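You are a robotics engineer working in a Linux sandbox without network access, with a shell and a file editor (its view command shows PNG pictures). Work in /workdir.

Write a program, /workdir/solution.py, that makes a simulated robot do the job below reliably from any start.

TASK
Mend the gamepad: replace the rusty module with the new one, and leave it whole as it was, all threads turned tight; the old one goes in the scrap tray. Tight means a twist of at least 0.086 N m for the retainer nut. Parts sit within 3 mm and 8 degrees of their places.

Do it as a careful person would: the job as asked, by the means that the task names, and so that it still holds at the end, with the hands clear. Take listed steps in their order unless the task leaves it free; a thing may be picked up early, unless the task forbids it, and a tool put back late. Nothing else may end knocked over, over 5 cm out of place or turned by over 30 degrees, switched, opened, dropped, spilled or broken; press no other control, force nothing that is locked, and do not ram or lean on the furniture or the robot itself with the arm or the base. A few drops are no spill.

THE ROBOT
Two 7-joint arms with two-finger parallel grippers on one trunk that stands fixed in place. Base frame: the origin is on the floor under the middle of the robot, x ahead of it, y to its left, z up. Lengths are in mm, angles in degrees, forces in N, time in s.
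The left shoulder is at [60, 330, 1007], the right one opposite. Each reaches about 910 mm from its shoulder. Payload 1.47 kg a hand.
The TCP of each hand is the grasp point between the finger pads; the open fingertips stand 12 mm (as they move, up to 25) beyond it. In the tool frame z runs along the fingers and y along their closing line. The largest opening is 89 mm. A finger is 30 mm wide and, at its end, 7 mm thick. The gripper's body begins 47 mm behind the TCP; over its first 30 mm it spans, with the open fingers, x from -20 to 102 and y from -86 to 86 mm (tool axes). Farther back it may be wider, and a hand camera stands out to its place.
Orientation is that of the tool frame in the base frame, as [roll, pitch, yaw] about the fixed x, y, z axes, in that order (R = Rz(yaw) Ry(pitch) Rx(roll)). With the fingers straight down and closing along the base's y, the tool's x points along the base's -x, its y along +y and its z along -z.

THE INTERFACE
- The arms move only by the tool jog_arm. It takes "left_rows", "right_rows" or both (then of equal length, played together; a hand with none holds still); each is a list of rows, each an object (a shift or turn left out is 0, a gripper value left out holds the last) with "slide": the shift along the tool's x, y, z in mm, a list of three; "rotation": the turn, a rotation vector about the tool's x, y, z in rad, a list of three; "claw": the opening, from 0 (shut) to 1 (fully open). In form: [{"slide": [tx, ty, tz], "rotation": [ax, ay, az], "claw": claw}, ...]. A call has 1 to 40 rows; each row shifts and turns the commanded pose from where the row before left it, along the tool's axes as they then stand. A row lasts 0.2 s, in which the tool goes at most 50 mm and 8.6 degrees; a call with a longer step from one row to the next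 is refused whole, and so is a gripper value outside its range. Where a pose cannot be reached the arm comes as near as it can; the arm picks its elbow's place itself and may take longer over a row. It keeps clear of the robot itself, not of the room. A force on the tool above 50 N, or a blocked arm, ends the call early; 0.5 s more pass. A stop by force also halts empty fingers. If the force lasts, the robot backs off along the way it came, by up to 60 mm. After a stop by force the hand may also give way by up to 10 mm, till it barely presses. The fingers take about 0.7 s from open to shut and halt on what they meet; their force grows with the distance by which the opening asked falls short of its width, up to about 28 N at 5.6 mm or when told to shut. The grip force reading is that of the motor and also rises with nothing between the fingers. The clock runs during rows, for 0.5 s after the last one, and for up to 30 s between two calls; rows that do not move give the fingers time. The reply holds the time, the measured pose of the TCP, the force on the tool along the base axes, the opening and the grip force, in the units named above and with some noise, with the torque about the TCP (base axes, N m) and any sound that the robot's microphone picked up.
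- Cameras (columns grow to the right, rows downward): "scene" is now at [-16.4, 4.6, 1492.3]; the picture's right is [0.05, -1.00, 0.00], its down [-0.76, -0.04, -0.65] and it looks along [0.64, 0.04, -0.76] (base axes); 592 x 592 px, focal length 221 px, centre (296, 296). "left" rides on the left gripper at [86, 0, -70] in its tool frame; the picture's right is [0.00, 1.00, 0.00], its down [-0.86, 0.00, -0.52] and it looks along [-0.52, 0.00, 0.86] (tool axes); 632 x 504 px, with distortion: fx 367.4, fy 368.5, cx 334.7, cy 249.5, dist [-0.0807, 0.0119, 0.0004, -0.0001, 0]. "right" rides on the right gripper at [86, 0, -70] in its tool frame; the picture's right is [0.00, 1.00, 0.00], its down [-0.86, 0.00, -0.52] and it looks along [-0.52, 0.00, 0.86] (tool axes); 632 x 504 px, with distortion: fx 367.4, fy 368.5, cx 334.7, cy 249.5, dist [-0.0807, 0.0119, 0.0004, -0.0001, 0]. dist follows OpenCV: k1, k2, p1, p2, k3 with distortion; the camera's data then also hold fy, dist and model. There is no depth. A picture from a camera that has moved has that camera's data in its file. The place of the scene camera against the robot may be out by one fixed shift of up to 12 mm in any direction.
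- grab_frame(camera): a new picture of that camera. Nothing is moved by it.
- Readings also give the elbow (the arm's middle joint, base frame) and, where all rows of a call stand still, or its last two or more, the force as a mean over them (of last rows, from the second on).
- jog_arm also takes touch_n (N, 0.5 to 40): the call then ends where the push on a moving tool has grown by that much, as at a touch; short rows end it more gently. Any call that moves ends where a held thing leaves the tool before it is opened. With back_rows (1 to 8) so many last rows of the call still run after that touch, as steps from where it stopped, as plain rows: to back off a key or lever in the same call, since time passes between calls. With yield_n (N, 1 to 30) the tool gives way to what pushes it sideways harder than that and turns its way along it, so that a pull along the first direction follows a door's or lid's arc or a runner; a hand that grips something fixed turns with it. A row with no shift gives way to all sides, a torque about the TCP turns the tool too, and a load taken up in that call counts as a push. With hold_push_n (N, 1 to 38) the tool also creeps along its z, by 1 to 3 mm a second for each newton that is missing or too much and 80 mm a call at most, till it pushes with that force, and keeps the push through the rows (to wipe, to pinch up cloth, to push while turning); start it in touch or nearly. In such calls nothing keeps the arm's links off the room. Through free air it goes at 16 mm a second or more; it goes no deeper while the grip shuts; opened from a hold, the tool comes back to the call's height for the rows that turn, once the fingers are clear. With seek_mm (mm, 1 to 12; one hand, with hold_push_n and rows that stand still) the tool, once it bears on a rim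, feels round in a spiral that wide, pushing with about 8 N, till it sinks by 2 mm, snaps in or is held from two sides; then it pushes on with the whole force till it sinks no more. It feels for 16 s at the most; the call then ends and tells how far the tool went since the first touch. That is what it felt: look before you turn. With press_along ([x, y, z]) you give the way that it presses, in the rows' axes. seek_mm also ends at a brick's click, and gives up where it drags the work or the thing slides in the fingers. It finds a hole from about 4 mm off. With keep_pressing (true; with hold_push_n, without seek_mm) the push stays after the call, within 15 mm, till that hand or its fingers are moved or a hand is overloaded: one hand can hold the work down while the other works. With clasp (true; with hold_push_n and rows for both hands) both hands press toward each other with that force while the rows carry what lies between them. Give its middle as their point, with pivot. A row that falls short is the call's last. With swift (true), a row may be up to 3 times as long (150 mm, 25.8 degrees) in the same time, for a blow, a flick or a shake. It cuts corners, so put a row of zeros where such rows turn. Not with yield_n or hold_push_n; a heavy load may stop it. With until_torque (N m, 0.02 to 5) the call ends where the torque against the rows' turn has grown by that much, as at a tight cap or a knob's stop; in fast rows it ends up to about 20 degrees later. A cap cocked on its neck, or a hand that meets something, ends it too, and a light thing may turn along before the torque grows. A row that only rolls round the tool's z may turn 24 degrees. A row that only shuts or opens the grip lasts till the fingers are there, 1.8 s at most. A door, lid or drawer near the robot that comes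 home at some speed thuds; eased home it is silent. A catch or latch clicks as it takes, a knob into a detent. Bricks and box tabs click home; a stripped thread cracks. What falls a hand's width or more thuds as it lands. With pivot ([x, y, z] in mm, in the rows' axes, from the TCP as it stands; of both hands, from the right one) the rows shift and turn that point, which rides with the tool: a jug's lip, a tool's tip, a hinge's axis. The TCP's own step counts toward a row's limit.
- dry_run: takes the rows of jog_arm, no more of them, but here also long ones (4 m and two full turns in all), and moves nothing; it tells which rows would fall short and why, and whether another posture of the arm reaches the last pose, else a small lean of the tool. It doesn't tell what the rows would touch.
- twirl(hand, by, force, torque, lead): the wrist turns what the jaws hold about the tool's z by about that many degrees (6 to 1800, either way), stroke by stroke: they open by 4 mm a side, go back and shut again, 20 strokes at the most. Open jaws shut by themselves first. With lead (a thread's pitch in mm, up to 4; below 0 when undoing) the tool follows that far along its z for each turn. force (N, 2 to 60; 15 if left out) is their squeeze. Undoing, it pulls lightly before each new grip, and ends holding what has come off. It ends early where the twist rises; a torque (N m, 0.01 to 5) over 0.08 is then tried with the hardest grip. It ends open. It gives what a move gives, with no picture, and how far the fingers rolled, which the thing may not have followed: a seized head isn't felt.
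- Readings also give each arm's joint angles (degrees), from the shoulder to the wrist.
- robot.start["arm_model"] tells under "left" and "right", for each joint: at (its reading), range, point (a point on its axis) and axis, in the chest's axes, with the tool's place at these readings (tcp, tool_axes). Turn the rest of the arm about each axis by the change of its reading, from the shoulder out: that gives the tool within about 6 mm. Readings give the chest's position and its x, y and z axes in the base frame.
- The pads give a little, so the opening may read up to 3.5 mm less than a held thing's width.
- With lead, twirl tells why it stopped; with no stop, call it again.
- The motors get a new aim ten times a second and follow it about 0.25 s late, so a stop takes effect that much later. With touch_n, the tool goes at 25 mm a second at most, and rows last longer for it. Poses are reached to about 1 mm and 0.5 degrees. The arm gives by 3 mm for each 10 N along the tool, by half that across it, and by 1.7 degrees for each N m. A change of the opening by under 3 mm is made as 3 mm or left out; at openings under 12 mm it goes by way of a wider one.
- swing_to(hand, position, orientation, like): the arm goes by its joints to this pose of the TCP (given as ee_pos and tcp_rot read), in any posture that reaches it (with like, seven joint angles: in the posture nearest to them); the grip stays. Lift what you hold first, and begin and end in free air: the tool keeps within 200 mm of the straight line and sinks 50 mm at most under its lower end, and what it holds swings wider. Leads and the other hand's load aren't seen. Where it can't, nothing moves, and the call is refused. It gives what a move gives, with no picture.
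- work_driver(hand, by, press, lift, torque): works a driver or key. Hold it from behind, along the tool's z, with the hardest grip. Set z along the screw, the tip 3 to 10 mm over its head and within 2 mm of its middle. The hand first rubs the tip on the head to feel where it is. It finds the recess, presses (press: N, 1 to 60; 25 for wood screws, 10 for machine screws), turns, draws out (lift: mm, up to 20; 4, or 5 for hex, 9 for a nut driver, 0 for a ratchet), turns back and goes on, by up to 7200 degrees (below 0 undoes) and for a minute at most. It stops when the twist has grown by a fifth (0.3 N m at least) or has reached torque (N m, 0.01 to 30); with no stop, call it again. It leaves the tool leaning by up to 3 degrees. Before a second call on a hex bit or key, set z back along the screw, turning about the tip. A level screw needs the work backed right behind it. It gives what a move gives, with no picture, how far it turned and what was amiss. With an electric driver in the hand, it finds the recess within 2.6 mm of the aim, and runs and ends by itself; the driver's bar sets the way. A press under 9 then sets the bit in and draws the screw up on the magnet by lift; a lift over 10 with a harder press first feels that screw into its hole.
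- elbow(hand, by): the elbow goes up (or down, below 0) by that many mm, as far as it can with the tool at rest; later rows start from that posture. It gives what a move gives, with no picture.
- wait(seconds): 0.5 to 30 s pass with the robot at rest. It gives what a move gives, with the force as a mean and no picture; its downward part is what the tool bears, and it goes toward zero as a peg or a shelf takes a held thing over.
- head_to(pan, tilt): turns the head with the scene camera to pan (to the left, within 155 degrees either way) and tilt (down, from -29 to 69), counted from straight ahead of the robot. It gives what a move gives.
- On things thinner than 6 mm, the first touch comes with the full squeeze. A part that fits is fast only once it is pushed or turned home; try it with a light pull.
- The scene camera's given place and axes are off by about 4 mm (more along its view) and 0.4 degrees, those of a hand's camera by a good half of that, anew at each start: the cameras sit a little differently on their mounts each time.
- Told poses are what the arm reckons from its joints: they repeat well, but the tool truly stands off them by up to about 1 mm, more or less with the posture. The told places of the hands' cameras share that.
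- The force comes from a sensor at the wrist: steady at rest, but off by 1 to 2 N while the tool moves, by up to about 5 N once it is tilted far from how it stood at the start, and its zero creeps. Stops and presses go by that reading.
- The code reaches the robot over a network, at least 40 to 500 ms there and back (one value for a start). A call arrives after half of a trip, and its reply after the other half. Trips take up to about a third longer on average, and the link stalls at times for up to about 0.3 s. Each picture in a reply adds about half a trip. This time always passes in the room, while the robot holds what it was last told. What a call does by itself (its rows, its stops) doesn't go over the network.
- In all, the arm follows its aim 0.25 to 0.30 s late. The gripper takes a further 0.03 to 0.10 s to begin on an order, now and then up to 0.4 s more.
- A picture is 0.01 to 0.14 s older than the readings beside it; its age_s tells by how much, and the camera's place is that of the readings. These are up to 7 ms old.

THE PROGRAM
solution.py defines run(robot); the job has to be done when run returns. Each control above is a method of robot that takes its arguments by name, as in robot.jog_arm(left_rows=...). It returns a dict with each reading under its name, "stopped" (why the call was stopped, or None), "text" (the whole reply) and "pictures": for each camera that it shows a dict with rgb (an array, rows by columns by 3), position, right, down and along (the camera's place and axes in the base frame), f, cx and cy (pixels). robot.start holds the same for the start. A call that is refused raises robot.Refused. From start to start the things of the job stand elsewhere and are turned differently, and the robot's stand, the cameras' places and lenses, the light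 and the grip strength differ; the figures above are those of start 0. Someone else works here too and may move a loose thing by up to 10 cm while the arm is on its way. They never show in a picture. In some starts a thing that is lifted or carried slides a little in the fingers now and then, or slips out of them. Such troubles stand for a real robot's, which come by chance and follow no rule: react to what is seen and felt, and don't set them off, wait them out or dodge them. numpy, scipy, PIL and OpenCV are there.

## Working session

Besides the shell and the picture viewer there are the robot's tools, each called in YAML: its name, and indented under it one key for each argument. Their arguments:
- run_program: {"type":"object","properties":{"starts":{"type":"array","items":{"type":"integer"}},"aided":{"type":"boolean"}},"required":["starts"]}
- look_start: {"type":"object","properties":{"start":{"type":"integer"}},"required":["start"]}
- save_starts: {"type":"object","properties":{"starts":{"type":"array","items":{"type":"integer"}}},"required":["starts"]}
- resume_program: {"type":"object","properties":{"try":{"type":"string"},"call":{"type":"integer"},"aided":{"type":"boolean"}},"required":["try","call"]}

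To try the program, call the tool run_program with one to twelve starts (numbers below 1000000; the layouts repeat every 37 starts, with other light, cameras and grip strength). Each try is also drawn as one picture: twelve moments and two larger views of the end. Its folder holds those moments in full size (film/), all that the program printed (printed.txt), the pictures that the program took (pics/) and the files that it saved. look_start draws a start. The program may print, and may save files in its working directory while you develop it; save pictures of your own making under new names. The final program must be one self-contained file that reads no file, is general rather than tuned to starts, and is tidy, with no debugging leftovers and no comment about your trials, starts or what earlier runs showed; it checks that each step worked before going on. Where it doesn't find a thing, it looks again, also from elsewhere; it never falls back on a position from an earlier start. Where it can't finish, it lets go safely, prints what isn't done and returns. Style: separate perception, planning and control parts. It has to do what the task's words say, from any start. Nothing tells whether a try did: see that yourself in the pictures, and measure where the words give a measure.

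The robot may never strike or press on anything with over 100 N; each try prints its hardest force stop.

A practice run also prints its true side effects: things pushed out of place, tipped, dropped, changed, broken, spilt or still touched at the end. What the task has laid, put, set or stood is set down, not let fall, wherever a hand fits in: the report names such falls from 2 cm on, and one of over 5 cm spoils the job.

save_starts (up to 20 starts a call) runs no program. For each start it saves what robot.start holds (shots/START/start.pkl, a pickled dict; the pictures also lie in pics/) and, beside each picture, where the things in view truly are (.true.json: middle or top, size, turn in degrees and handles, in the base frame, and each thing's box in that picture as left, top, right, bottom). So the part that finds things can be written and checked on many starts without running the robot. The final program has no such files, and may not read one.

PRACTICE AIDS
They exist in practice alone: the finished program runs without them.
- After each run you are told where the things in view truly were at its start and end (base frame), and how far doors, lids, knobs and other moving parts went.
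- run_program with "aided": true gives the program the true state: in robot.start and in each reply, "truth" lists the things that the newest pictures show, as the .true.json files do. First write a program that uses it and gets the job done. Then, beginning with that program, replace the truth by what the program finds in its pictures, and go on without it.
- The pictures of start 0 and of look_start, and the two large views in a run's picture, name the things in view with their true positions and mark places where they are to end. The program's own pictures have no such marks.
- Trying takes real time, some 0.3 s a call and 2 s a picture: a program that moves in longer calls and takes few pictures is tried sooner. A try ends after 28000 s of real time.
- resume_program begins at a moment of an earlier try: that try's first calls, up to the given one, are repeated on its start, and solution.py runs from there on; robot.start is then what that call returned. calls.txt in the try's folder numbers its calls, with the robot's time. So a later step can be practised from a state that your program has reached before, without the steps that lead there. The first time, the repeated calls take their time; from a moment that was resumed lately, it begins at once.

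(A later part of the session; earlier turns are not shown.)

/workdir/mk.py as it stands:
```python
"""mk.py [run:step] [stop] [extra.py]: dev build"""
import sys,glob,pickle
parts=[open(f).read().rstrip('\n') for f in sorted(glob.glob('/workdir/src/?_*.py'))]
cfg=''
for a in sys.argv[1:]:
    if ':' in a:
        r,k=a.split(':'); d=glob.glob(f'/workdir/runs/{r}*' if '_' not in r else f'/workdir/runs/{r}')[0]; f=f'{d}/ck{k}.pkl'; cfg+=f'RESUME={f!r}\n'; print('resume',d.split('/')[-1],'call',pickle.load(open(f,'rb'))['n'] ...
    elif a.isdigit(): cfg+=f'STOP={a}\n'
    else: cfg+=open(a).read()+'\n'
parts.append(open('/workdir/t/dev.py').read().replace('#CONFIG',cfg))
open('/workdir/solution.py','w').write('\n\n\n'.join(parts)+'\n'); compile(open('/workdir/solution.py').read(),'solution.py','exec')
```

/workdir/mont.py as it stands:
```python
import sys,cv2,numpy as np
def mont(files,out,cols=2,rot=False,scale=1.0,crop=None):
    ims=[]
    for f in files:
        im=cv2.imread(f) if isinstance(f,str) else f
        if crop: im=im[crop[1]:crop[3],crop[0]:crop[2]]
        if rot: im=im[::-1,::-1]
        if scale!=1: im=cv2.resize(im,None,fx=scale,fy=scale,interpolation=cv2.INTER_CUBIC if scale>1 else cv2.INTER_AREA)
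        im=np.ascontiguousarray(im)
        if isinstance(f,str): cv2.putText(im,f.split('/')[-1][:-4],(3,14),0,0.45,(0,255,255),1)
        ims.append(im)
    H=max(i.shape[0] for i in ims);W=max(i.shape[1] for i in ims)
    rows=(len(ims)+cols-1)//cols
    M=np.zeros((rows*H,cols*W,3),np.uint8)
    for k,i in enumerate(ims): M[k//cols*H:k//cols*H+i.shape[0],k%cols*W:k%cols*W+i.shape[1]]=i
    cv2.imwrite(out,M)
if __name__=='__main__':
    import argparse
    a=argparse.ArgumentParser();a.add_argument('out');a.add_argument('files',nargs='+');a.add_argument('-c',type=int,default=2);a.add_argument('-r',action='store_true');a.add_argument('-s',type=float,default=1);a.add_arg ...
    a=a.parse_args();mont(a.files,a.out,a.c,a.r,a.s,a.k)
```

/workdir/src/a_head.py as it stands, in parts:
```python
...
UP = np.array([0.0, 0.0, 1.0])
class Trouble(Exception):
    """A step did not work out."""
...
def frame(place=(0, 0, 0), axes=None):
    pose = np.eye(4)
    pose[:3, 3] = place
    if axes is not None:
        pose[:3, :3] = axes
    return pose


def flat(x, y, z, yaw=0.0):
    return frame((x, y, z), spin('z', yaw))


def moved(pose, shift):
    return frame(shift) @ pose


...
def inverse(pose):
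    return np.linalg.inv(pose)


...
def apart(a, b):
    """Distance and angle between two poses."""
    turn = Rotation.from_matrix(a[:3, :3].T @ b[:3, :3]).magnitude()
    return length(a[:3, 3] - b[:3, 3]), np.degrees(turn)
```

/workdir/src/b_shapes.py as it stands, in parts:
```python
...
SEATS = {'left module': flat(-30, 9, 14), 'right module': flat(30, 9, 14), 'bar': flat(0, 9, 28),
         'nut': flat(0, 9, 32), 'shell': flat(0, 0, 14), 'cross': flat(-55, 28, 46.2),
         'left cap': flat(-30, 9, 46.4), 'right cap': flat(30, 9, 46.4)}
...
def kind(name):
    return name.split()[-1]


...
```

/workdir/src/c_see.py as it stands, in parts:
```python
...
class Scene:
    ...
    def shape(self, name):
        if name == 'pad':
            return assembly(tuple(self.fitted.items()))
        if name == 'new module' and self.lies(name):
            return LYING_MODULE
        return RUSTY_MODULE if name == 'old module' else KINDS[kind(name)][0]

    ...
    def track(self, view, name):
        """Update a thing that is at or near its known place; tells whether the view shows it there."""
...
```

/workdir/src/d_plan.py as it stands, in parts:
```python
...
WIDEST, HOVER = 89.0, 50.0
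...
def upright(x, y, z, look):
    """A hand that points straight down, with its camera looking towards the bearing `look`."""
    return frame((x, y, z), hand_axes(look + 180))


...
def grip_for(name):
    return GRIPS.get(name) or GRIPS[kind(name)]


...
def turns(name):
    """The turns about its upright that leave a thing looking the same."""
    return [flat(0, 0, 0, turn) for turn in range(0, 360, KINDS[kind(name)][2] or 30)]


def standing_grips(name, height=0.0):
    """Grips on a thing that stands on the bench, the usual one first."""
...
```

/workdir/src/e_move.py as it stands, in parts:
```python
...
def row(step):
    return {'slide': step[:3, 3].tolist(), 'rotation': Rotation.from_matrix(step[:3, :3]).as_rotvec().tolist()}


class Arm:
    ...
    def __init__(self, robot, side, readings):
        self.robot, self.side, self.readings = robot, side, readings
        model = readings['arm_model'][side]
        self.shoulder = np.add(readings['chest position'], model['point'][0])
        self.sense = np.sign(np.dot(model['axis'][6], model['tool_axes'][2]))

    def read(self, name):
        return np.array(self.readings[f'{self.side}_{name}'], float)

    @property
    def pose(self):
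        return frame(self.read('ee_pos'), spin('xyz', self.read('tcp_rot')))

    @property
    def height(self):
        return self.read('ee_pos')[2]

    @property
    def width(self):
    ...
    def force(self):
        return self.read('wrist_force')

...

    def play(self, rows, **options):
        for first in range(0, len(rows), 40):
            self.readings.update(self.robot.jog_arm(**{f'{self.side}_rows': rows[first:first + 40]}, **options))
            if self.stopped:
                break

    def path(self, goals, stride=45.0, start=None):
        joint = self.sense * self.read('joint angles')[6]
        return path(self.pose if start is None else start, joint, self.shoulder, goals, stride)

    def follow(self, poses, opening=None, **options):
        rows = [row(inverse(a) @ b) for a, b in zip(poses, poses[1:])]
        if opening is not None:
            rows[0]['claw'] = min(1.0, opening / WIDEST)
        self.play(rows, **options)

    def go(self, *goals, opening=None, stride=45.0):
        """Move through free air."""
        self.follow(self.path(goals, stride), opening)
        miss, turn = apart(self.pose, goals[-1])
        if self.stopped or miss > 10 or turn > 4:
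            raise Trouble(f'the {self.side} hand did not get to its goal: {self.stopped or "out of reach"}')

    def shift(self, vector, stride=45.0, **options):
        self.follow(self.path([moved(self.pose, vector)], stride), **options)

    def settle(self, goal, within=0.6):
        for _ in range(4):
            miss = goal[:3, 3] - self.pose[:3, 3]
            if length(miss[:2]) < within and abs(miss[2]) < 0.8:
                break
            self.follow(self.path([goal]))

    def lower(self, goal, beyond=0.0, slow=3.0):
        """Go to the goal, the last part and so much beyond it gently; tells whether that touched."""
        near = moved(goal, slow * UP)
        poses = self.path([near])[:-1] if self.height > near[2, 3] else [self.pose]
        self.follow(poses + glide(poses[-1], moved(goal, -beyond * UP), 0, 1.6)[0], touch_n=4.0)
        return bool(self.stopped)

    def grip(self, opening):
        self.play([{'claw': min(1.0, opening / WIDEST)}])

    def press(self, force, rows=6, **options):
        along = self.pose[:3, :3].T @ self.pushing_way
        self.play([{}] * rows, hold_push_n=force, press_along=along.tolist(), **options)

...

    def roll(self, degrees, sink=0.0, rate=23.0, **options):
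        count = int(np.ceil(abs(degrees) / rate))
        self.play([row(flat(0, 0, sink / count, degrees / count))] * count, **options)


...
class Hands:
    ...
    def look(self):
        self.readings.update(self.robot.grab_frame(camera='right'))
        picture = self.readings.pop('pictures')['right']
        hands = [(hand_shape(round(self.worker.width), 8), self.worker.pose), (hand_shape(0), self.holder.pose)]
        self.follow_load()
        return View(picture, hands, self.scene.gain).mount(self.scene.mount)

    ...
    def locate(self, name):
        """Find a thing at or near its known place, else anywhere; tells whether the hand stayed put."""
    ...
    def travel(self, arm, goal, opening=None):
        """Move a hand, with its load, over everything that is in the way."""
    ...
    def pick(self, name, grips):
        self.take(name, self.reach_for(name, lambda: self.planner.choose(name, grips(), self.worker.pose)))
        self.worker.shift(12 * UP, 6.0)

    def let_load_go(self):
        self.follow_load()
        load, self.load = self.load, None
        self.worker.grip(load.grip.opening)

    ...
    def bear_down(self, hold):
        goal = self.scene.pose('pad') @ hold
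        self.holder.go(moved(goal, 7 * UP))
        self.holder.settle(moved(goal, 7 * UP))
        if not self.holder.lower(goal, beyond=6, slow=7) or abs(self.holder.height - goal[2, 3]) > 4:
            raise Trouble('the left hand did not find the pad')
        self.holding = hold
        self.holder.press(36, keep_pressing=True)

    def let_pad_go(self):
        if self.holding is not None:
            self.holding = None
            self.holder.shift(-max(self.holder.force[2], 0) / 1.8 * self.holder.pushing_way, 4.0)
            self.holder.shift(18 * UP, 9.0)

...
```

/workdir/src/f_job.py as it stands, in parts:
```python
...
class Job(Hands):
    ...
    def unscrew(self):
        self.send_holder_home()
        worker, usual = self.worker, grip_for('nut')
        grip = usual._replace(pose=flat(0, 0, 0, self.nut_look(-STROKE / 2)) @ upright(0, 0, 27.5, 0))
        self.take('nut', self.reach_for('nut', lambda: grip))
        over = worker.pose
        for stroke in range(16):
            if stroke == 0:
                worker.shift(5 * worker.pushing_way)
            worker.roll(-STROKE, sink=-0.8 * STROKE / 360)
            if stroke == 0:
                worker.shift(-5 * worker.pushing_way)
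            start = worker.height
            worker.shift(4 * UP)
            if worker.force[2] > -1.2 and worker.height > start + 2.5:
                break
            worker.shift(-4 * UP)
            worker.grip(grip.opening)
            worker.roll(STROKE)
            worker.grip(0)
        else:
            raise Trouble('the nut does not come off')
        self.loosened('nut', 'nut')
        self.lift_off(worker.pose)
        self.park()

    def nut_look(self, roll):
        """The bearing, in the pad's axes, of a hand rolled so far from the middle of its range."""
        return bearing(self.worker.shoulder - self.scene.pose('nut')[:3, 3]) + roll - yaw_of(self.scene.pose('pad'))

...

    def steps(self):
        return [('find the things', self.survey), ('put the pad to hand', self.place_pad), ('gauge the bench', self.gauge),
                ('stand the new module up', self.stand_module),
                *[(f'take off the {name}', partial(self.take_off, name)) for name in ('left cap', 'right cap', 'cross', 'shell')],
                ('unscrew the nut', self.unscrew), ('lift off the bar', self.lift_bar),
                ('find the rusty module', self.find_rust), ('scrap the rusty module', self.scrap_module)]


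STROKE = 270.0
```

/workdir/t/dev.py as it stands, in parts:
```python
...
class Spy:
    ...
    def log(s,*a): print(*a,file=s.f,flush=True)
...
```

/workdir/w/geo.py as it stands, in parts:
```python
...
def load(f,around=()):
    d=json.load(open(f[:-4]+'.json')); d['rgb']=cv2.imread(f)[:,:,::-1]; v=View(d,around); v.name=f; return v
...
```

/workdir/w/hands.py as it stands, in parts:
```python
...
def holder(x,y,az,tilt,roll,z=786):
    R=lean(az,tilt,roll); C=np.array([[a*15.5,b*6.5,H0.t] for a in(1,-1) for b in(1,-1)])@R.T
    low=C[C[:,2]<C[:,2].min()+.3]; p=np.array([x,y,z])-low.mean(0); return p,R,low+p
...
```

```bash
cd /workdir && cut -c1-175 runs/026_start0/log.txt | sed 's/STOP stopped in row.*/TOUCH/; s/take_off>//; s/pull_off>//' | grep -v 'PIC$' | tail -n +131; ls runs/026_start0/pics | grep png | tr '\n' ' '
```

```text
178 lift_bar>reach_for>travel>go R t 348.7 [633.7, -64.1, 842.3] F [-0.3, 0.3, 0.2] Mz 0.0 w 28.1  q [33, 39, -11, 83, 8, 59, 115]
    see pad [625.6 -63.3 739.9] -94.4 share 0.89 [0.4 0.1 0. ]
180 lift_bar>take>lower R t 352.0 [634.7, -64.2, 794.7] F [-0.3, 0.4, 0.2] Mz 0.01 w 28.1  
181 lift_bar>take>grip R t 353.2 [634.7, -64.2, 794.5] F [-0.3, 0.2, 0.2] Mz 0.01 w 18.1  
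182 lift_bar>lift_off R t 356.4 [633.9, -64.2, 844.7] F [-0.1, 0.3, 0.1] Mz 0.0 w 18.1  
183 park>set_down>travel>go R t 359.1 [412.2, 31.1, 790.9] F [0.1, 0.1, 0.0] Mz -0.01 w 18.1  q [46, 22, -1, 120, 0, 38, 100]
184 lift_bar>park>set_down>lower R t 361.7 [412.9, 32.0, 766.5] F [-0.1, 0.3, 0.5] Mz 0.0 w 18.1 TOUCH
185 park>set_down>let_load_go>grip R t 362.8 [412.8, 31.9, 766.4] F [-0.1, 0.2, 0.1] Mz 0.0 w 27.8  
186 lift_bar>park>set_down>go R t 364.2 [412.1, 31.5, 817.2] F [-0.2, 0.6, 0.2] Mz 0.0 w 27.8  
===== 10 find the rusty module call 186
187 find_rust>travel>go R t 367.1 [635.1, -62.9, 883.8] F [-0.2, 0.1, 0.3] Mz 0.0 w 88.8  q [33, 37, -12, 80, 8, 64, 115]
    see pad [625.7 -63.3 739.9] -94.3 share 0.86 [0.2 0.  0. ]
===== 11 scrap the rusty module call 188
189 bring_holder>travel>go R t 371.3 [521.2, -460.9, 980.4] F [0.1, 0.3, 0.1] Mz 0.0 w 88.8  q [1, 2, -17, 113, 0, 66, -36]
190 bring_holder>travel>go L t 375.3 [593.9, 7.1, 791.9] F [-0.7, -0.4, -0.3] Mz 0.08 w 0.0  q [-23, 54, 61, 116, -124, 45, 12]
191 reach_for>travel>go R t 380.5 [635.8, -34.6, 836.3] F [-0.1, 0.2, 0.2] Mz -0.01 w 28.9  q [33, 43, -8, 77, 6, 60, 118]
    see pad [625.4 -63.2 739.9] -94.4 share 0.88 [-0.4  0.   0. ]
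193 scrap_module>bear_down>go L t 382.1 [593.9, 6.8, 781.4] F [-0.3, -0.5, 0.1] Mz 0.08 w 0.0  
194 scrap_module>bear_down>lower L t 384.6 [593.9, 6.0, 774.1] F [-0.4, -0.3, 0.0] Mz 0.05 w 0.0 TOUCH
195 scrap_module>bear_down>press L t 386.6 [593.0, 6.0, 773.9] F [3.1, 0.6, 36.5] Mz 0.03 w 0.0  
196 reach_for>travel>go R t 388.5 [636.7, -34.1, 835.1] F [0.0, 0.1, 0.3] Mz 0.01 w 28.9  q [33, 43, -8, 77, 6, 60, 118]
    see pad [625.4 -63.  739.9] -94.3 share 0.91 [0.  0.3 0. ]
198 scrap_module>take>lower R t 392.6 [637.3, -33.7, 784.2] F [-0.5, 0.1, 0.2] Mz 0.0 w 28.9  
199 scrap_module>take>grip R t 393.8 [636.6, -33.3, 783.4] F [-1.6, -0.4, 0.2] Mz -0.01 w 20.0  
200 scrap_module>pull>shift R t 395.1 [636.7, -34.3, 790.6] F [0.0, 0.6, 0.1] Mz 0.0 w 20.0  heard: pop 
201 scrap_module>lift_off R t 398.1 [636.8, -33.7, 832.9] F [-0.1, 0.2, 0.0] Mz 0.0 w 20.0  
202 scrap_module>send_holder_home>let_pad_go>shift L t 400.2 [593.5, 5.7, 774.1] F [-1.7, 1.7, 10.8] Mz 0.07 w 0.0  
203 scrap_module>send_holder_home>let_pad_go>shift L t 401.5 [593.1, 7.1, 785.0] F [-0.3, -0.2, 0.0] Mz 0.04 w 0.0  
204 scrap_module>send_holder_home>travel>go R t 405.8 [518.2, -459.1, 981.5] F [0.0, 0.4, 0.2] Mz 0.0 w 20.0  q [-2, 1, -14, 114, 0, 66, -35]
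205 scrap_module>send_holder_home>travel>go L t 409.8 [388.3, 418.8, 1109.8] F [-0.1, 0.2, 0.2] Mz -0.01 w 0.0  q [-110, 56, 134, 115, -38, 106, -58]
206 scrap_module>travel>go R t 414.6 [507.9, 94.3, 843.0] F [-0.2, 0.2, 0.2] Mz 0.0 w 20.0  q [29, 37, 18, 88, -13, 57, -94]
    see tray [505.9  92.3 739.9] 55.6 share 0.39 [ 0.4 -2.4  0. ]
208 scrap_module>set_down>travel>go R t 416.1 [505.8, 92.3, 798.9] F [0.0, 0.4, 0.2] Mz 0.0 w 20.0  q [30, 40, 18, 90, -15, 52, -93]
209 scrap_module>set_down>lower R t 418.7 [506.6, 92.3, 773.5] F [0.2, 0.3, 0.6] Mz 0.01 w 20.0 TOUCH
210 scrap_module>set_down>let_load_go>grip R t 419.8 [506.5, 92.3, 773.5] F [-0.1, 0.4, 0.4] Mz 0.0 w 28.9  
211 scrap_module>set_down>go R t 421.2 [506.5, 91.6, 823.5] F [0.1, 0.3, 0.5] Mz 0.0 w 28.9  
mount [-0.27  0.58 -1.63 -0.14 -0.05  0.08] top 739.9
===== 12 end call 211
071_right.png 077_right.png 084_right.png 099_right.png 115_right.png 132_right.png 137_right.png 156_right.png 219_right.png 229_right.png 233_right.png 239_right.png 250_right.png 
```

```bash
cd /workdir && python3 mont.py v/a.png $(ls runs/026_start0/pics/*_right.png | tail -n 12 | head -n 12) -c 4 -r -s 0.7
```

```text
(no output)
```

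View /workdir/v/a.png

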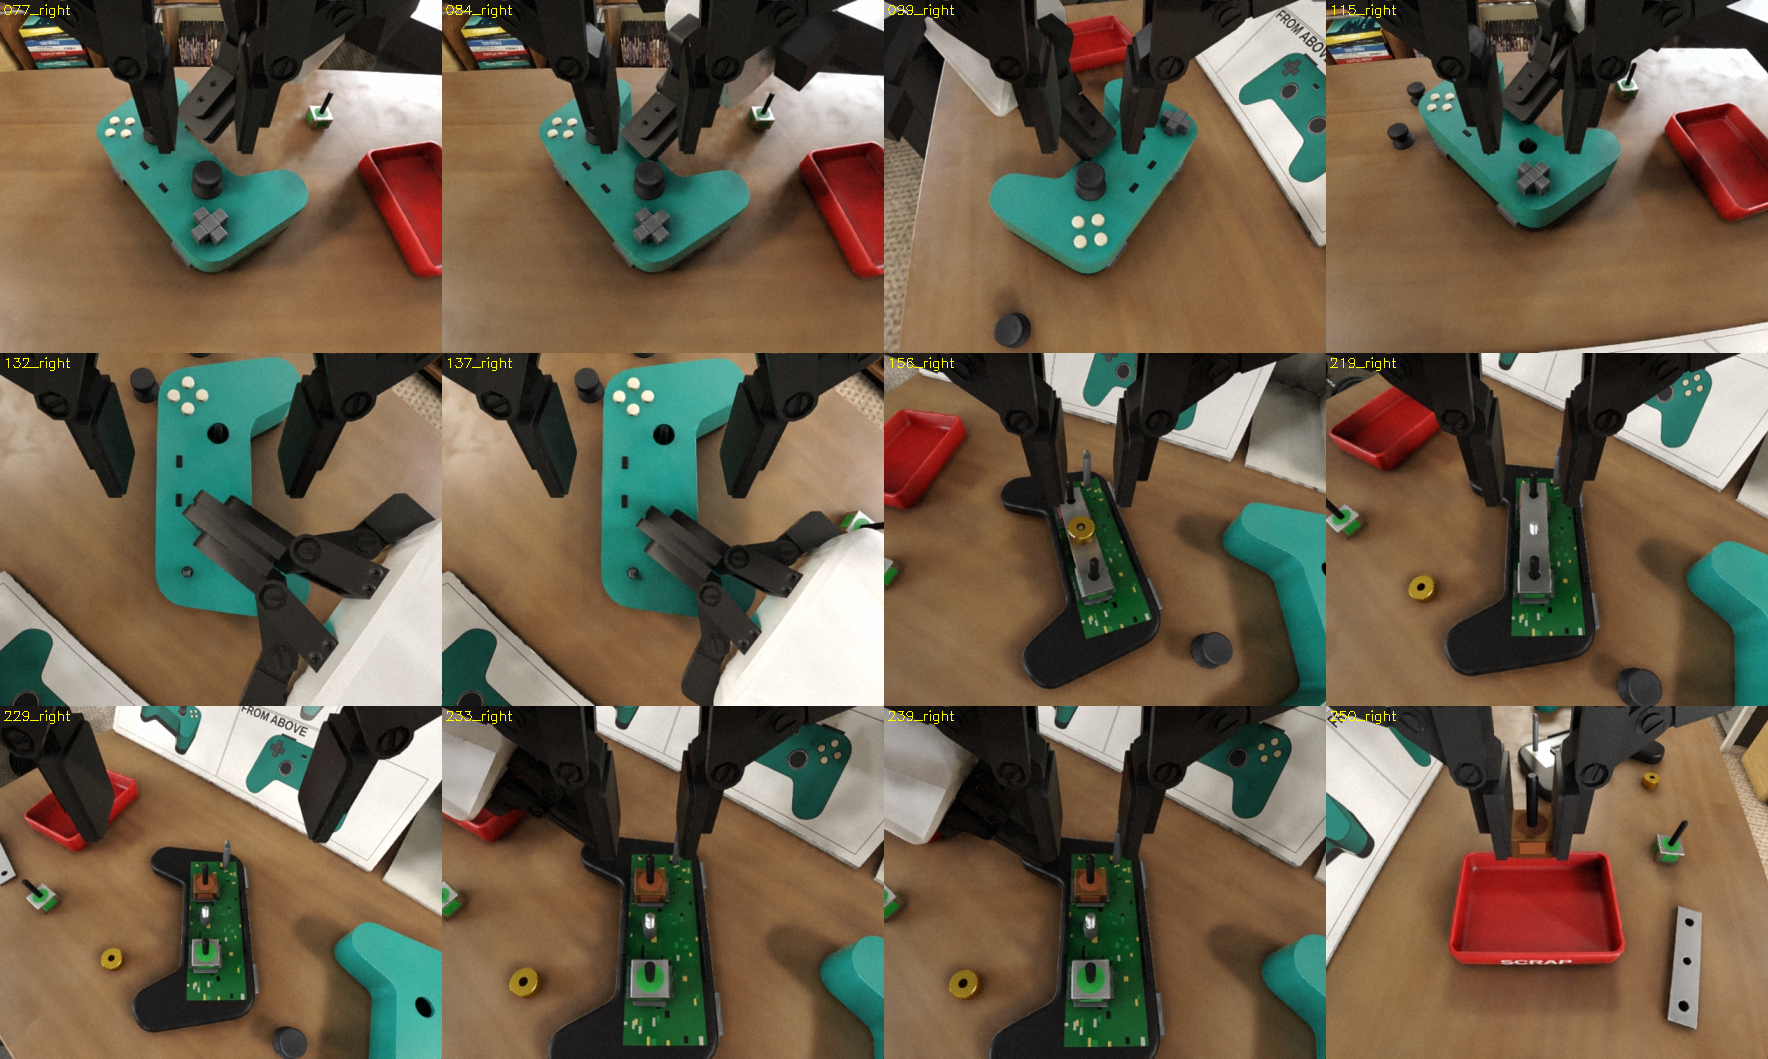

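```bash
cd /workdir && python3 - <<'E'
p='src/e_move.py'; s=open(p).read()
i=s.index("    @property\n    def pushing_way"); j=s.index("    def play(self")
s=s[:i]+s[j:]
i=s.index("    def press(self"); j=s.index("    def roll(self")
s=s[:i]+'''    def strain(self, rise):
        """Aim so much higher or lower against what holds the tool, and aside so as to keep the force upright."""
        step = rise * UP + self.force * (0.35, 0.35, 0)
        self.strained = self.strained + step
        self.shift(step, 4.0)

    def relax(self):
        self.shift(-self.strained, 5.0)
        self.strained = np.zeros(3)

    def press(self, force, until=lambda: False):
        """Press straight down with about this force, or till something has happened."""
        self.strained = np.zeros(3)
        for _ in range(9):
            if self.force[2] > force - 2 or (self.strained.any() and (self.stopped or until())):
                break
            self.strain(-min(6.0, 0.5 + 0.45 * (force - self.force[2])))

    def pull(self, limit):
        """Pull upwards, harder and harder, till what the hand holds comes loose."""
        start = self.height
        for step in (6, 4, 3, 3, 3, 3, 3, 3):
            self.strain(step)
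            if self.stopped or self.heard or self.height > start + 4 or -self.force[2] > limit:
                break
        return not self.stopped and (self.heard or (self.height > start + 3 and -self.force[2] < 2))

'''+s[j:]
s=s.replace("        self.sense = np.sign(np.dot(model['axis'][6], model['tool_axes'][2]))\n","        self.sense = np.sign(np.dot(model['axis'][6], model['tool_axes'][2]))\n        self.strained = np.zeros(3)\n")
s=s.replace("self.holder.press(36, keep_pressing=True)","self.holder.press(38)")
s=s.replace("""            self.holder.shift(-max(self.holder.force[2], 0) / 1.8 * self.holder.pushing_way, 4.0)
""","""            self.holder.relax()
""")
s=s.replace('''    def roll(self, degrees, sink=0.0, rate=23.0, **options):
        count = int(np.ceil(abs(degrees) / rate))
        self.play([row(flat(0, 0, sink / count, degrees / count))] * count, **options)
''','''
def rolling(degrees, sink=0.0, rate=23.0):
    """Rows that roll the tool about its axis while it advances."""
    count = int(np.ceil(abs(degrees) / rate))
    return [row(flat(0, 0, sink / count, degrees / count))] * count
''')
s=s.replace("\n\n\n\ndef rolling","\n\n\ndef rolling")
open(p,'w').write(s)

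p='src/f_job.py'; s=open(p).read()
i=s.index("        over = worker.pose\n        for stroke"); j=s.index("        else:\n            raise Trouble('the nut does not come off')")
s=s[:i]+'''        worker.press(8)
        for _ in range(16):
            start, ease = worker.height, row(frame(-worker.strained @ worker.pose[:3, :3]))
            worker.play([{'claw': 0}, *rolling(-STROKE, -0.8 * STROKE / 360), ease, row(frame(-4 * UP)), {}])
            worker.strained = np.zeros(3)
            if worker.force[2] > -1.2 and worker.height > start + 2.5:
                break
            worker.play([row(frame(4 * UP)), {}, {'claw': grip.opening / WIDEST}, *rolling(STROKE)])
'''+s[j:]
s=s.replace('''    def steps(self):''','''    def seat_goal(self, seat):
        """The hand's pose that has its load in the seat, turned most nearly as usual."""
        place = self.scene.pose('pad') @ SEATS[seat]
        return min((place @ turn @ inverse(self.load.pose) for turn in turns(seat)),
                   key=lambda goal: apart(goal, place @ grip_for(seat).pose)[1])

    def check_load(self, view):
        name = self.load.name
        if self.scene.track(view, name):
            self.load = self.load._replace(pose=inverse(self.worker.pose) @ self.scene.pose(name))

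    def offer(self, name, seat):
        """Bring a part over its seat and lower it till it bears; gives how far it still stands proud."""
        worker = self.worker
        self.pick(name, lambda: standing_grips(name))
        aside = self.scene.pose('pad')[:3, 1] * (90 if seat == 'shell' else 0)
        self.travel(worker, moved(self.seat_goal(seat), HOVER * UP + aside))
        view = self.look()
        self.check_load(view)
        self.scene.track(view, 'pad')
        goal = self.seat_goal(seat)
        entry = moved(goal, (ENTRIES[kind(seat)] + 2.5) * UP)
        worker.go(moved(goal, HOVER * UP), entry, stride=20.0)
        worker.settle(entry, 0.35)
        worker.lower(goal, beyond=4, slow=ENTRIES[kind(seat)] + 5)
        LOG('  proud', worker.height - goal[2, 3], (worker.pose - goal)[:2, 3])
        return goal

    def seated(self, seat):
        name = self.load.name
        self.let_load_go()
        self.scene.fitted[seat] = self.scene.shape(name)
        del self.scene.loose[name]
        self.planner.claims.pop(name, None)

    def push_on(self, name, seat):
        worker = self.worker
        goal = self.offer(name, seat)
        worker.press(30, lambda: worker.heard)
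        LOG('  pressed', worker.height - goal[2, 3])
        worker.relax()
        worker.shift(3 * UP)
        worker.shift(-3 * UP)
        self.seated(seat)
        worker.go(moved(worker.pose, HOVER * UP))
        self.locate('pad')

    def lay_bar(self):
        self.offer('bar', 'bar')
        self.seated('bar')
        self.worker.go(moved(self.worker.pose, HOVER * UP))
        self.locate('pad')

    def screw_on(self):
        worker = self.worker
        goal = self.offer('nut', 'nut')
        worker.grip(24)
        worker.follow(worker.path([frame(goal[:3, 3] + 1.5 * UP, (self.scene.pose('pad') @ upright(0, 0, 0, self.nut_look(STROKE / 2)))[:3, :3])]))
        for k in range(12):
            worker.grip(0)
            worker.shift(-3 * UP)
            worker.play(rolling(STROKE, 0.6), until_torque=0.05)
            if worker.stopped:
                break
            worker.play([row(frame(-3.6 * UP)), {'claw': 24 / WIDEST}, *rolling(-STROKE)])
            if k % 2 == 0: self.look()
        worker.play([{}]*3)
        self.look()

    def steps(self):''')
s=s.replace("""('scrap the rusty module', self.scrap_module)]""","""('scrap the rusty module', self.scrap_module),
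                ('fit the new module', lambda: self.push_on('new module', self.rusty)), ('lay the bar on', self.lay_bar),
                ('screw the nut on', self.screw_on),
                *[(f'fit the {name}', partial(self.push_on, name, name)) for name in ('shell', 'cross', 'left cap', 'right cap')]]""")
s+="ENTRIES = {'module': 3.3, 'bar': 26, 'nut': 8, 'shell': 10, 'cross': 6, 'cap': 7.6}\n"
open(p,'w').write(s)
E
cat > lg.sh <<'E'
#!/bin/bash
# lg.sh run [from-step]
f=$(ls -d /workdir/runs/$1* | head -1)/log.txt
awk -v k="${2:--1}" -v e="${3:-99}" '/^=====/{on=($2>=k && $2<=e)} on' $f | sed -E 's/STOP stopped in row ([0-9]+) \([a-z]+ hand\): the force on the tool changed.*/TOUCH/; s/^([0-9]+) [a-z_>]*>([a-z_]+>[a-z_]+) /\1 \2 /' | grep -v 'PIC$' | cut -c1-${W:-170}
E
chmod +x lg.sh; python3 mk.py 026:12 15
```

```text
resume 026_start0 call 211
```

resume_program:
  try: "026_start0"
  call: 211

```text
start 0: the program ran to its end; ended at 601 s after 92 calls; force stops 0; side effects: gp nut is still touched; picture: runs/027_start0/film.png
truly, at the start (base frame, mm): gamepad body middle [634.0, -49.0, 766.0], turned -58.0 degrees; module middle [783.0, -92.0, 750.0], turned -171.0 degrees; top shell middle [634.0, -49.0, 770.0], turned -58.0 degrees; direction cross middle [629.0, 13.0, 791.0], turned -58.0 degrees; thumb cap middle [626.0, -19.0, 795.0], turned -58.0 degrees; thumb cap middle [658.0, -70.0, 795.0], turned -58.0 degrees; scrap tray top [503.0, 95.0, 744.0], turned -124.0 degrees; scrap tray middle [503.0, 95.0, 751.0], turned -124.0 degrees; leaflet middle [727.0, 197.0, 873.0], turned -45.0 degrees
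truly, at the end (base frame, mm): gamepad body middle [625.0, -64.0, 766.0], turned -93.0 degrees; retainer bar middle [635.0, -65.0, 770.0], turned -93.0 degrees; module middle [636.0, -34.0, 774.0], turned 177.0 degrees; module middle [633.0, -94.0, 774.0], turned -93.0 degrees; retainer nut middle [634.0, -64.0, 777.0], turned 116.0 degrees; top shell middle [760.0, -172.0, 756.0], turned -114.0 degrees; thumb cap middle [640.0, -197.0, 748.0], turned -95.0 degrees; thumb cap middle [688.0, -159.0, 748.0], turned -94.0 degrees; rusty module middle [506.0, 92.0, 764.0], turned 146.0 degrees; scrap tray top [503.0, 95.0, 744.0], turned -124.0 degrees; scrap tray middle [503.0, 95.0, 751.0], turned -124.0 degrees; leaflet middle [727.0, 197.0, 873.0], turned -45.0 degrees; leaflet middle [1037.0, -108.0, 873.0], turned 135.0 degrees
done to step 15
```

```bash
cd /workdir && ls && ./lg.sh 027 | head -150
```

```text
__pycache__
build.py
cam.py
dev.py
kin.py
lay.py
lg.sh
mk.py
mont.py
pics
runs
shots
solution.py
src
start0
t
v
w
===== 12 fit the new module call 211
212 travel>go R t 422.7 [485.1, -28.6, 820.6] F [0.1, 0.5, 0.1] Mz -0.01 w 28.9  q [20, 22, 17, 116, -9, 44, -97]
    see new module [484.5 -27.9 739.9] -131.4 share 0.84 [0.4 0.8 0. ]
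214 take>lower R t 425.9 [483.8, -27.7, 771.8] F [0.1, 0.3, 0.3] Mz 0.0 w 28.9  
215 take>settle R t 427.1 [484.6, -27.6, 770.5] F [0.0, 0.1, 0.0] Mz 0.0 w 28.9  
216 take>grip R t 428.2 [484.6, -27.6, 770.5] F [0.1, -0.1, -0.2] Mz 0.0 w 20.0  
217 pick>shift R t 429.6 [484.7, -27.6, 782.6] F [0.3, 0.5, -0.2] Mz 0.0 w 20.0  
218 travel>go R t 436.2 [636.5, -33.9, 835.4] F [-0.1, 0.3, -0.1] Mz 0.0 w 20.0  q [46, 46, -27, 77, 22, 62, 110]
    see new module [636.4 -33.9 804.8] -5.2 share 0.6 [-0.1 -0.1  0. ]
    see pad [625.1 -63.  739.9] -94.3 share 0.92 [-0.3 -0.   0. ]
220 offer>go R t 438.7 [636.1, -34.1, 790.4] F [-0.1, 0.3, 0.0] Mz 0.0 w 20.0  
221 offer>settle R t 439.8 [636.2, -34.3, 790.3] F [-0.2, 0.3, -0.1] Mz 0.0 w 20.0  
222 offer>settle R t 441.0 [636.1, -33.3, 790.3] F [0.1, 0.1, 0.1] Mz 0.0 w 20.0  
223 offer>settle R t 442.1 [637.1, -33.3, 790.3] F [0.0, 0.0, 0.1] Mz 0.0 w 20.0  
224 offer>settle R t 443.3 [636.2, -34.5, 790.2] F [-0.2, 0.3, 0.1] Mz -0.01 w 20.0  
225 offer>lower R t 445.1 [636.6, -33.8, 785.7] F [-0.1, 0.2, 0.7] Mz 0.0 w 20.0 TOUCH
  proud 1.1995201036035041 [ 0.23996892 -0.07989451]
226 strain>shift R t 446.4 [636.9, -33.9, 785.5] F [-2.9, -1.1, 8.8] Mz -0.03 w 20.0  
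227 strain>shift R t 447.7 [636.7, -34.1, 784.8] F [-5.6, -3.2, 16.4] Mz -0.05 w 20.0  heard: snap 
  pressed 0.2995201036034132
228 relax>shift R t 450.1 [636.6, -34.3, 785.3] F [-0.1, 0.3, -1.6] Mz 0.0 w 20.0  
229 push_on>shift R t 451.3 [636.3, -34.0, 788.8] F [0.1, 0.1, -2.1] Mz 0.0 w 20.0  
230 push_on>shift R t 452.4 [636.4, -34.2, 785.6] F [-0.3, 0.4, -2.4] Mz 0.0 w 20.0  
231 let_load_go>grip R t 454.4 [636.7, -34.2, 785.2] F [0.0, 0.3, -0.1] Mz 0.0 w 28.9  
232 push_on>go R t 455.7 [636.2, -34.5, 835.7] F [-0.1, 0.4, -0.2] Mz 0.0 w 28.9  
    see pad [625.1 -62.8 739.9] -94.2 share 0.88 [0.  0.2 0. ]
===== 13 lay the bar on call 233
234 travel>go R t 458.2 [413.2, 31.9, 817.0] F [0.0, 0.2, -0.2] Mz 0.01 w 28.9  q [66, 20, -21, 120, 11, 42, 92]
    see bar [412.9  31.9 739.9] -54.5 share 1.0 [ 0.2 -0.2  0. ]
236 take>lower R t 461.4 [412.4, 31.7, 765.4] F [0.2, 0.3, 0.1] Mz 0.0 w 28.9  
237 take>grip R t 462.8 [412.5, 31.6, 765.7] F [0.4, 0.4, 0.8] Mz 0.01 w 18.1  
238 pick>shift R t 464.1 [412.3, 31.9, 777.2] F [-0.1, 0.3, -0.3] Mz 0.0 w 18.1  
239 travel>go R t 466.6 [634.1, -62.5, 843.4] F [0.4, 0.3, -0.7] Mz 0.01 w 18.1  q [46, 42, -29, 82, 22, 61, 107]
    see bar [635.1 -60.7 817.6] -94.4 share 0.7 [0.9 1.7 0. ]
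    see pad [626.3 -62.9 739.9] -94.2 share 0.86 [ 1.2 -0.1  0. ]
241 offer>go R t 468.8 [635.0, -65.4, 823.2] F [-0.2, 0.2, 0.0] Mz 0.0 w 18.1  
242 offer>settle R t 469.9 [634.0, -65.6, 822.0] F [0.1, 0.4, -0.2] Mz 0.0 w 18.1  
243 offer>settle R t 471.0 [634.9, -64.8, 822.7] F [-0.1, 0.2, -0.3] Mz 0.0 w 18.1  
244 offer>settle R t 472.2 [633.6, -65.7, 822.5] F [-0.2, 0.3, 0.0] Mz -0.01 w 18.1  
245 offer>settle R t 473.3 [634.6, -65.5, 821.4] F [0.0, 0.5, -0.1] Mz -0.01 w 18.1  
246 offer>lower R t 478.1 [635.0, -64.6, 793.9] F [-0.2, 0.1, 0.4] Mz 0.0 w 18.1 TOUCH
  proud 0.19297044792210727 [0.64151853 0.6905756 ]
247 let_load_go>grip R t 479.3 [635.0, -64.6, 793.9] F [0.0, 0.1, -0.1] Mz 0.0 w 27.8  
248 lay_bar>go R t 480.6 [634.7, -65.2, 843.8] F [0.0, 0.2, 0.0] Mz -0.01 w 27.8  
    see pad [625.7 -62.8 739.9] -94.2 share 0.86 [-0.5  0.   0. ]
===== 14 screw the nut on call 249
250 travel>go R t 488.3 [555.4, -88.0, 818.4] F [-0.1, 0.2, 0.1] Mz -0.01 w 23.7  q [7, 27, 21, 108, -13, 46, -140]
    see nut [555.9 -88.4 739.9] 149.8 share 0.89 [ 0.3 -0.3  0. ]
252 travel>go R t 490.1 [556.0, -88.3, 816.8] F [0.3, 0.3, 0.4] Mz -0.01 w 23.7  q [10, 27, 17, 108, -11, 47, -117]
    see nut [555.8 -88.1 739.9] 141.4 share 0.85 [-0.1  0.3  0. ]
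254 take>lower R t 493.3 [556.0, -88.4, 767.7] F [0.0, 0.2, 0.0] Mz -0.01 w 23.7  
255 take>grip R t 494.5 [556.0, -88.4, 767.8] F [-0.1, -0.1, 0.2] Mz -0.01 w 16.6  
256 pick>shift R t 495.8 [556.2, -88.3, 779.9] F [0.4, 0.4, -0.2] Mz -0.01 w 16.6  
257 travel>go R t 502.9 [633.9, -63.5, 850.8] F [-0.1, 0.2, -0.3] Mz -0.01 w 16.6  q [45, 42, -28, 82, 21, 62, 107]
    see nut [634.1 -63.4 822.9] -142.1 share 0.97 [0.2 0.4 0. ]
    see pad [625.7 -63.  739.9] -94.2 share 0.89 [-0.1 -0.2  0. ]
259 offer>go R t 505.3 [634.4, -63.2, 810.0] F [-0.1, 0.3, 0.0] Mz 0.0 w 16.6  
260 offer>settle R t 506.4 [634.5, -64.1, 809.8] F [0.2, 0.4, -0.2] Mz 0.0 w 16.6  
261 offer>settle R t 507.6 [634.6, -63.0, 811.0] F [0.1, 0.4, -0.2] Mz -0.01 w 16.6  
262 offer>settle R t 508.7 [634.6, -64.2, 810.0] F [0.3, 0.2, -0.1] Mz 0.0 w 16.6  
263 offer>settle R t 509.8 [634.7, -63.2, 810.6] F [0.1, 0.2, -0.4] Mz 0.0 w 16.6  
264 offer>lower R t 511.7 [634.3, -64.3, 804.6] F [0.0, 0.2, 0.1] Mz -0.01 w 16.6 TOUCH
  proud 4.7993782007586105 [-0.15578344 -0.54788383]
265 screw_on>grip R t 512.8 [634.3, -64.3, 804.6] F [-0.2, 0.1, 0.0] Mz -0.01 w 24.1  
266 screw_on R t 520.2 [634.1, -63.9, 801.2] F [0.0, 0.6, 0.0] Mz -0.01 w 24.1  
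267 screw_on>grip R t 521.3 [634.1, -64.0, 801.4] F [-0.1, 0.6, -0.2] Mz -0.01 w 16.6  
268 screw_on>shift R t 522.5 [634.2, -63.9, 801.3] F [-2.5, -1.2, 4.9] Mz -0.01 w 16.6  
269 screw_on R t 526.4 [634.4, -64.1, 800.8] F [-1.8, -0.3, 2.9] Mz 0.01 w 16.6  
270 screw_on R t 530.1 [633.8, -63.5, 801.8] F [0.1, 0.8, 0.3] Mz 0.0 w 24.1  
272 screw_on>grip R t 531.9 [634.3, -63.9, 801.9] F [-0.2, 0.0, 0.0] Mz -0.01 w 16.6  
273 screw_on>shift R t 533.1 [634.3, -63.8, 801.8] F [-2.7, -1.1, 5.0] Mz -0.01 w 16.6  
274 screw_on R t 537.4 [634.3, -63.9, 801.6] F [-1.9, 0.0, 2.6] Mz 0.02 w 16.6  
275 screw_on R t 541.2 [633.8, -64.4, 802.1] F [-0.2, 0.2, 0.1] Mz 0.0 w 24.1  
276 screw_on>grip R t 542.3 [633.8, -64.2, 802.3] F [0.0, 0.3, -0.1] Mz 0.0 w 16.6  
277 screw_on>shift R t 543.5 [633.8, -64.2, 802.3] F [-2.7, -1.1, 4.9] Mz 0.01 w 16.6  
278 screw_on R t 547.8 [634.5, -64.8, 801.8] F [-2.5, -1.8, 3.8] Mz 0.02 w 16.6  
279 screw_on R t 551.5 [633.7, -64.6, 802.7] F [-0.5, 0.3, 0.0] Mz -0.01 w 24.1  
281 screw_on>grip R t 552.9 [633.8, -64.5, 802.9] F [-0.3, 0.3, 0.0] Mz 0.0 w 16.6  
282 screw_on>shift R t 554.1 [633.9, -64.5, 802.9] F [-2.8, -1.0, 4.9] Mz 0.0 w 16.6  
283 screw_on R t 558.4 [634.2, -64.8, 802.3] F [-2.4, -1.5, 3.7] Mz 0.02 w 16.6  
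284 screw_on R t 562.2 [634.4, -63.5, 803.9] F [-0.2, -0.3, 0.3] Mz 0.0 w 24.1  
285 screw_on>grip R t 563.3 [634.3, -63.6, 803.9] F [-0.3, 0.0, 0.2] Mz 0.0 w 16.6  
286 screw_on>shift R t 564.5 [634.3, -63.6, 803.9] F [-2.7, -1.4, 5.1] Mz 0.0 w 16.6  
287 screw_on R t 568.9 [634.4, -63.8, 803.1] F [-1.8, -0.3, 3.6] Mz 0.01 w 16.6  
288 screw_on R t 572.6 [633.9, -64.1, 803.8] F [-0.3, 0.0, 0.2] Mz 0.0 w 24.1  
290 screw_on>grip R t 574.0 [634.1, -64.3, 803.9] F [-0.2, 0.8, 0.2] Mz 0.0 w 16.6  
291 screw_on>shift R t 575.1 [634.1, -64.3, 803.9] F [-2.9, -0.7, 5.4] Mz 0.01 w 16.6  
292 screw_on R t 579.1 [634.2, -64.2, 803.4] F [-1.8, -0.2, 3.1] Mz 0.01 w 16.6  
293 screw_on R t 582.9 [633.9, -63.7, 804.8] F [0.1, 0.5, 0.1] Mz -0.01 w 24.1  
294 screw_on>grip R t 584.0 [633.9, -64.1, 804.6] F [0.0, 0.5, 0.3] Mz -0.01 w 16.6  
295 screw_on>shift R t 585.1 [633.9, -64.1, 804.6] F [-1.7, -0.5, 3.5] Mz 0.0 w 16.6  
296 screw_on R t 589.2 [634.2, -64.7, 803.7] F [-1.3, -1.5, 3.9] Mz 0.01 w 16.6  
297 screw_on R t 593.0 [634.5, -63.7, 805.5] F [-0.2, 0.3, 0.2] Mz 0.0 w 24.1  
299 screw_on>grip R t 594.4 [634.6, -64.1, 805.7] F [-0.6, -0.4, 0.8] Mz 0.0 w 16.6  
300 screw_on>shift R t 595.6 [634.7, -64.1, 805.7] F [-2.6, -1.3, 5.1] Mz -0.01 w 16.6  
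301 screw_on R t 599.2 [635.4, -63.5, 806.8] F [0.2, 0.2, 0.9] Mz -0.01 w 0.0 STOP stopped in row 9 (right hand): the held thing left the tool; the comma 
302 screw_on R t 600.5 [635.5, -63.4, 806.8] F [-0.1, 0.1, 0.2] Mz 0.0 w 0.0  
mount [-0.27  0.58 -1.63 -0.14 -0.05  0.08] top 739.9
===== 15 end call 303
```

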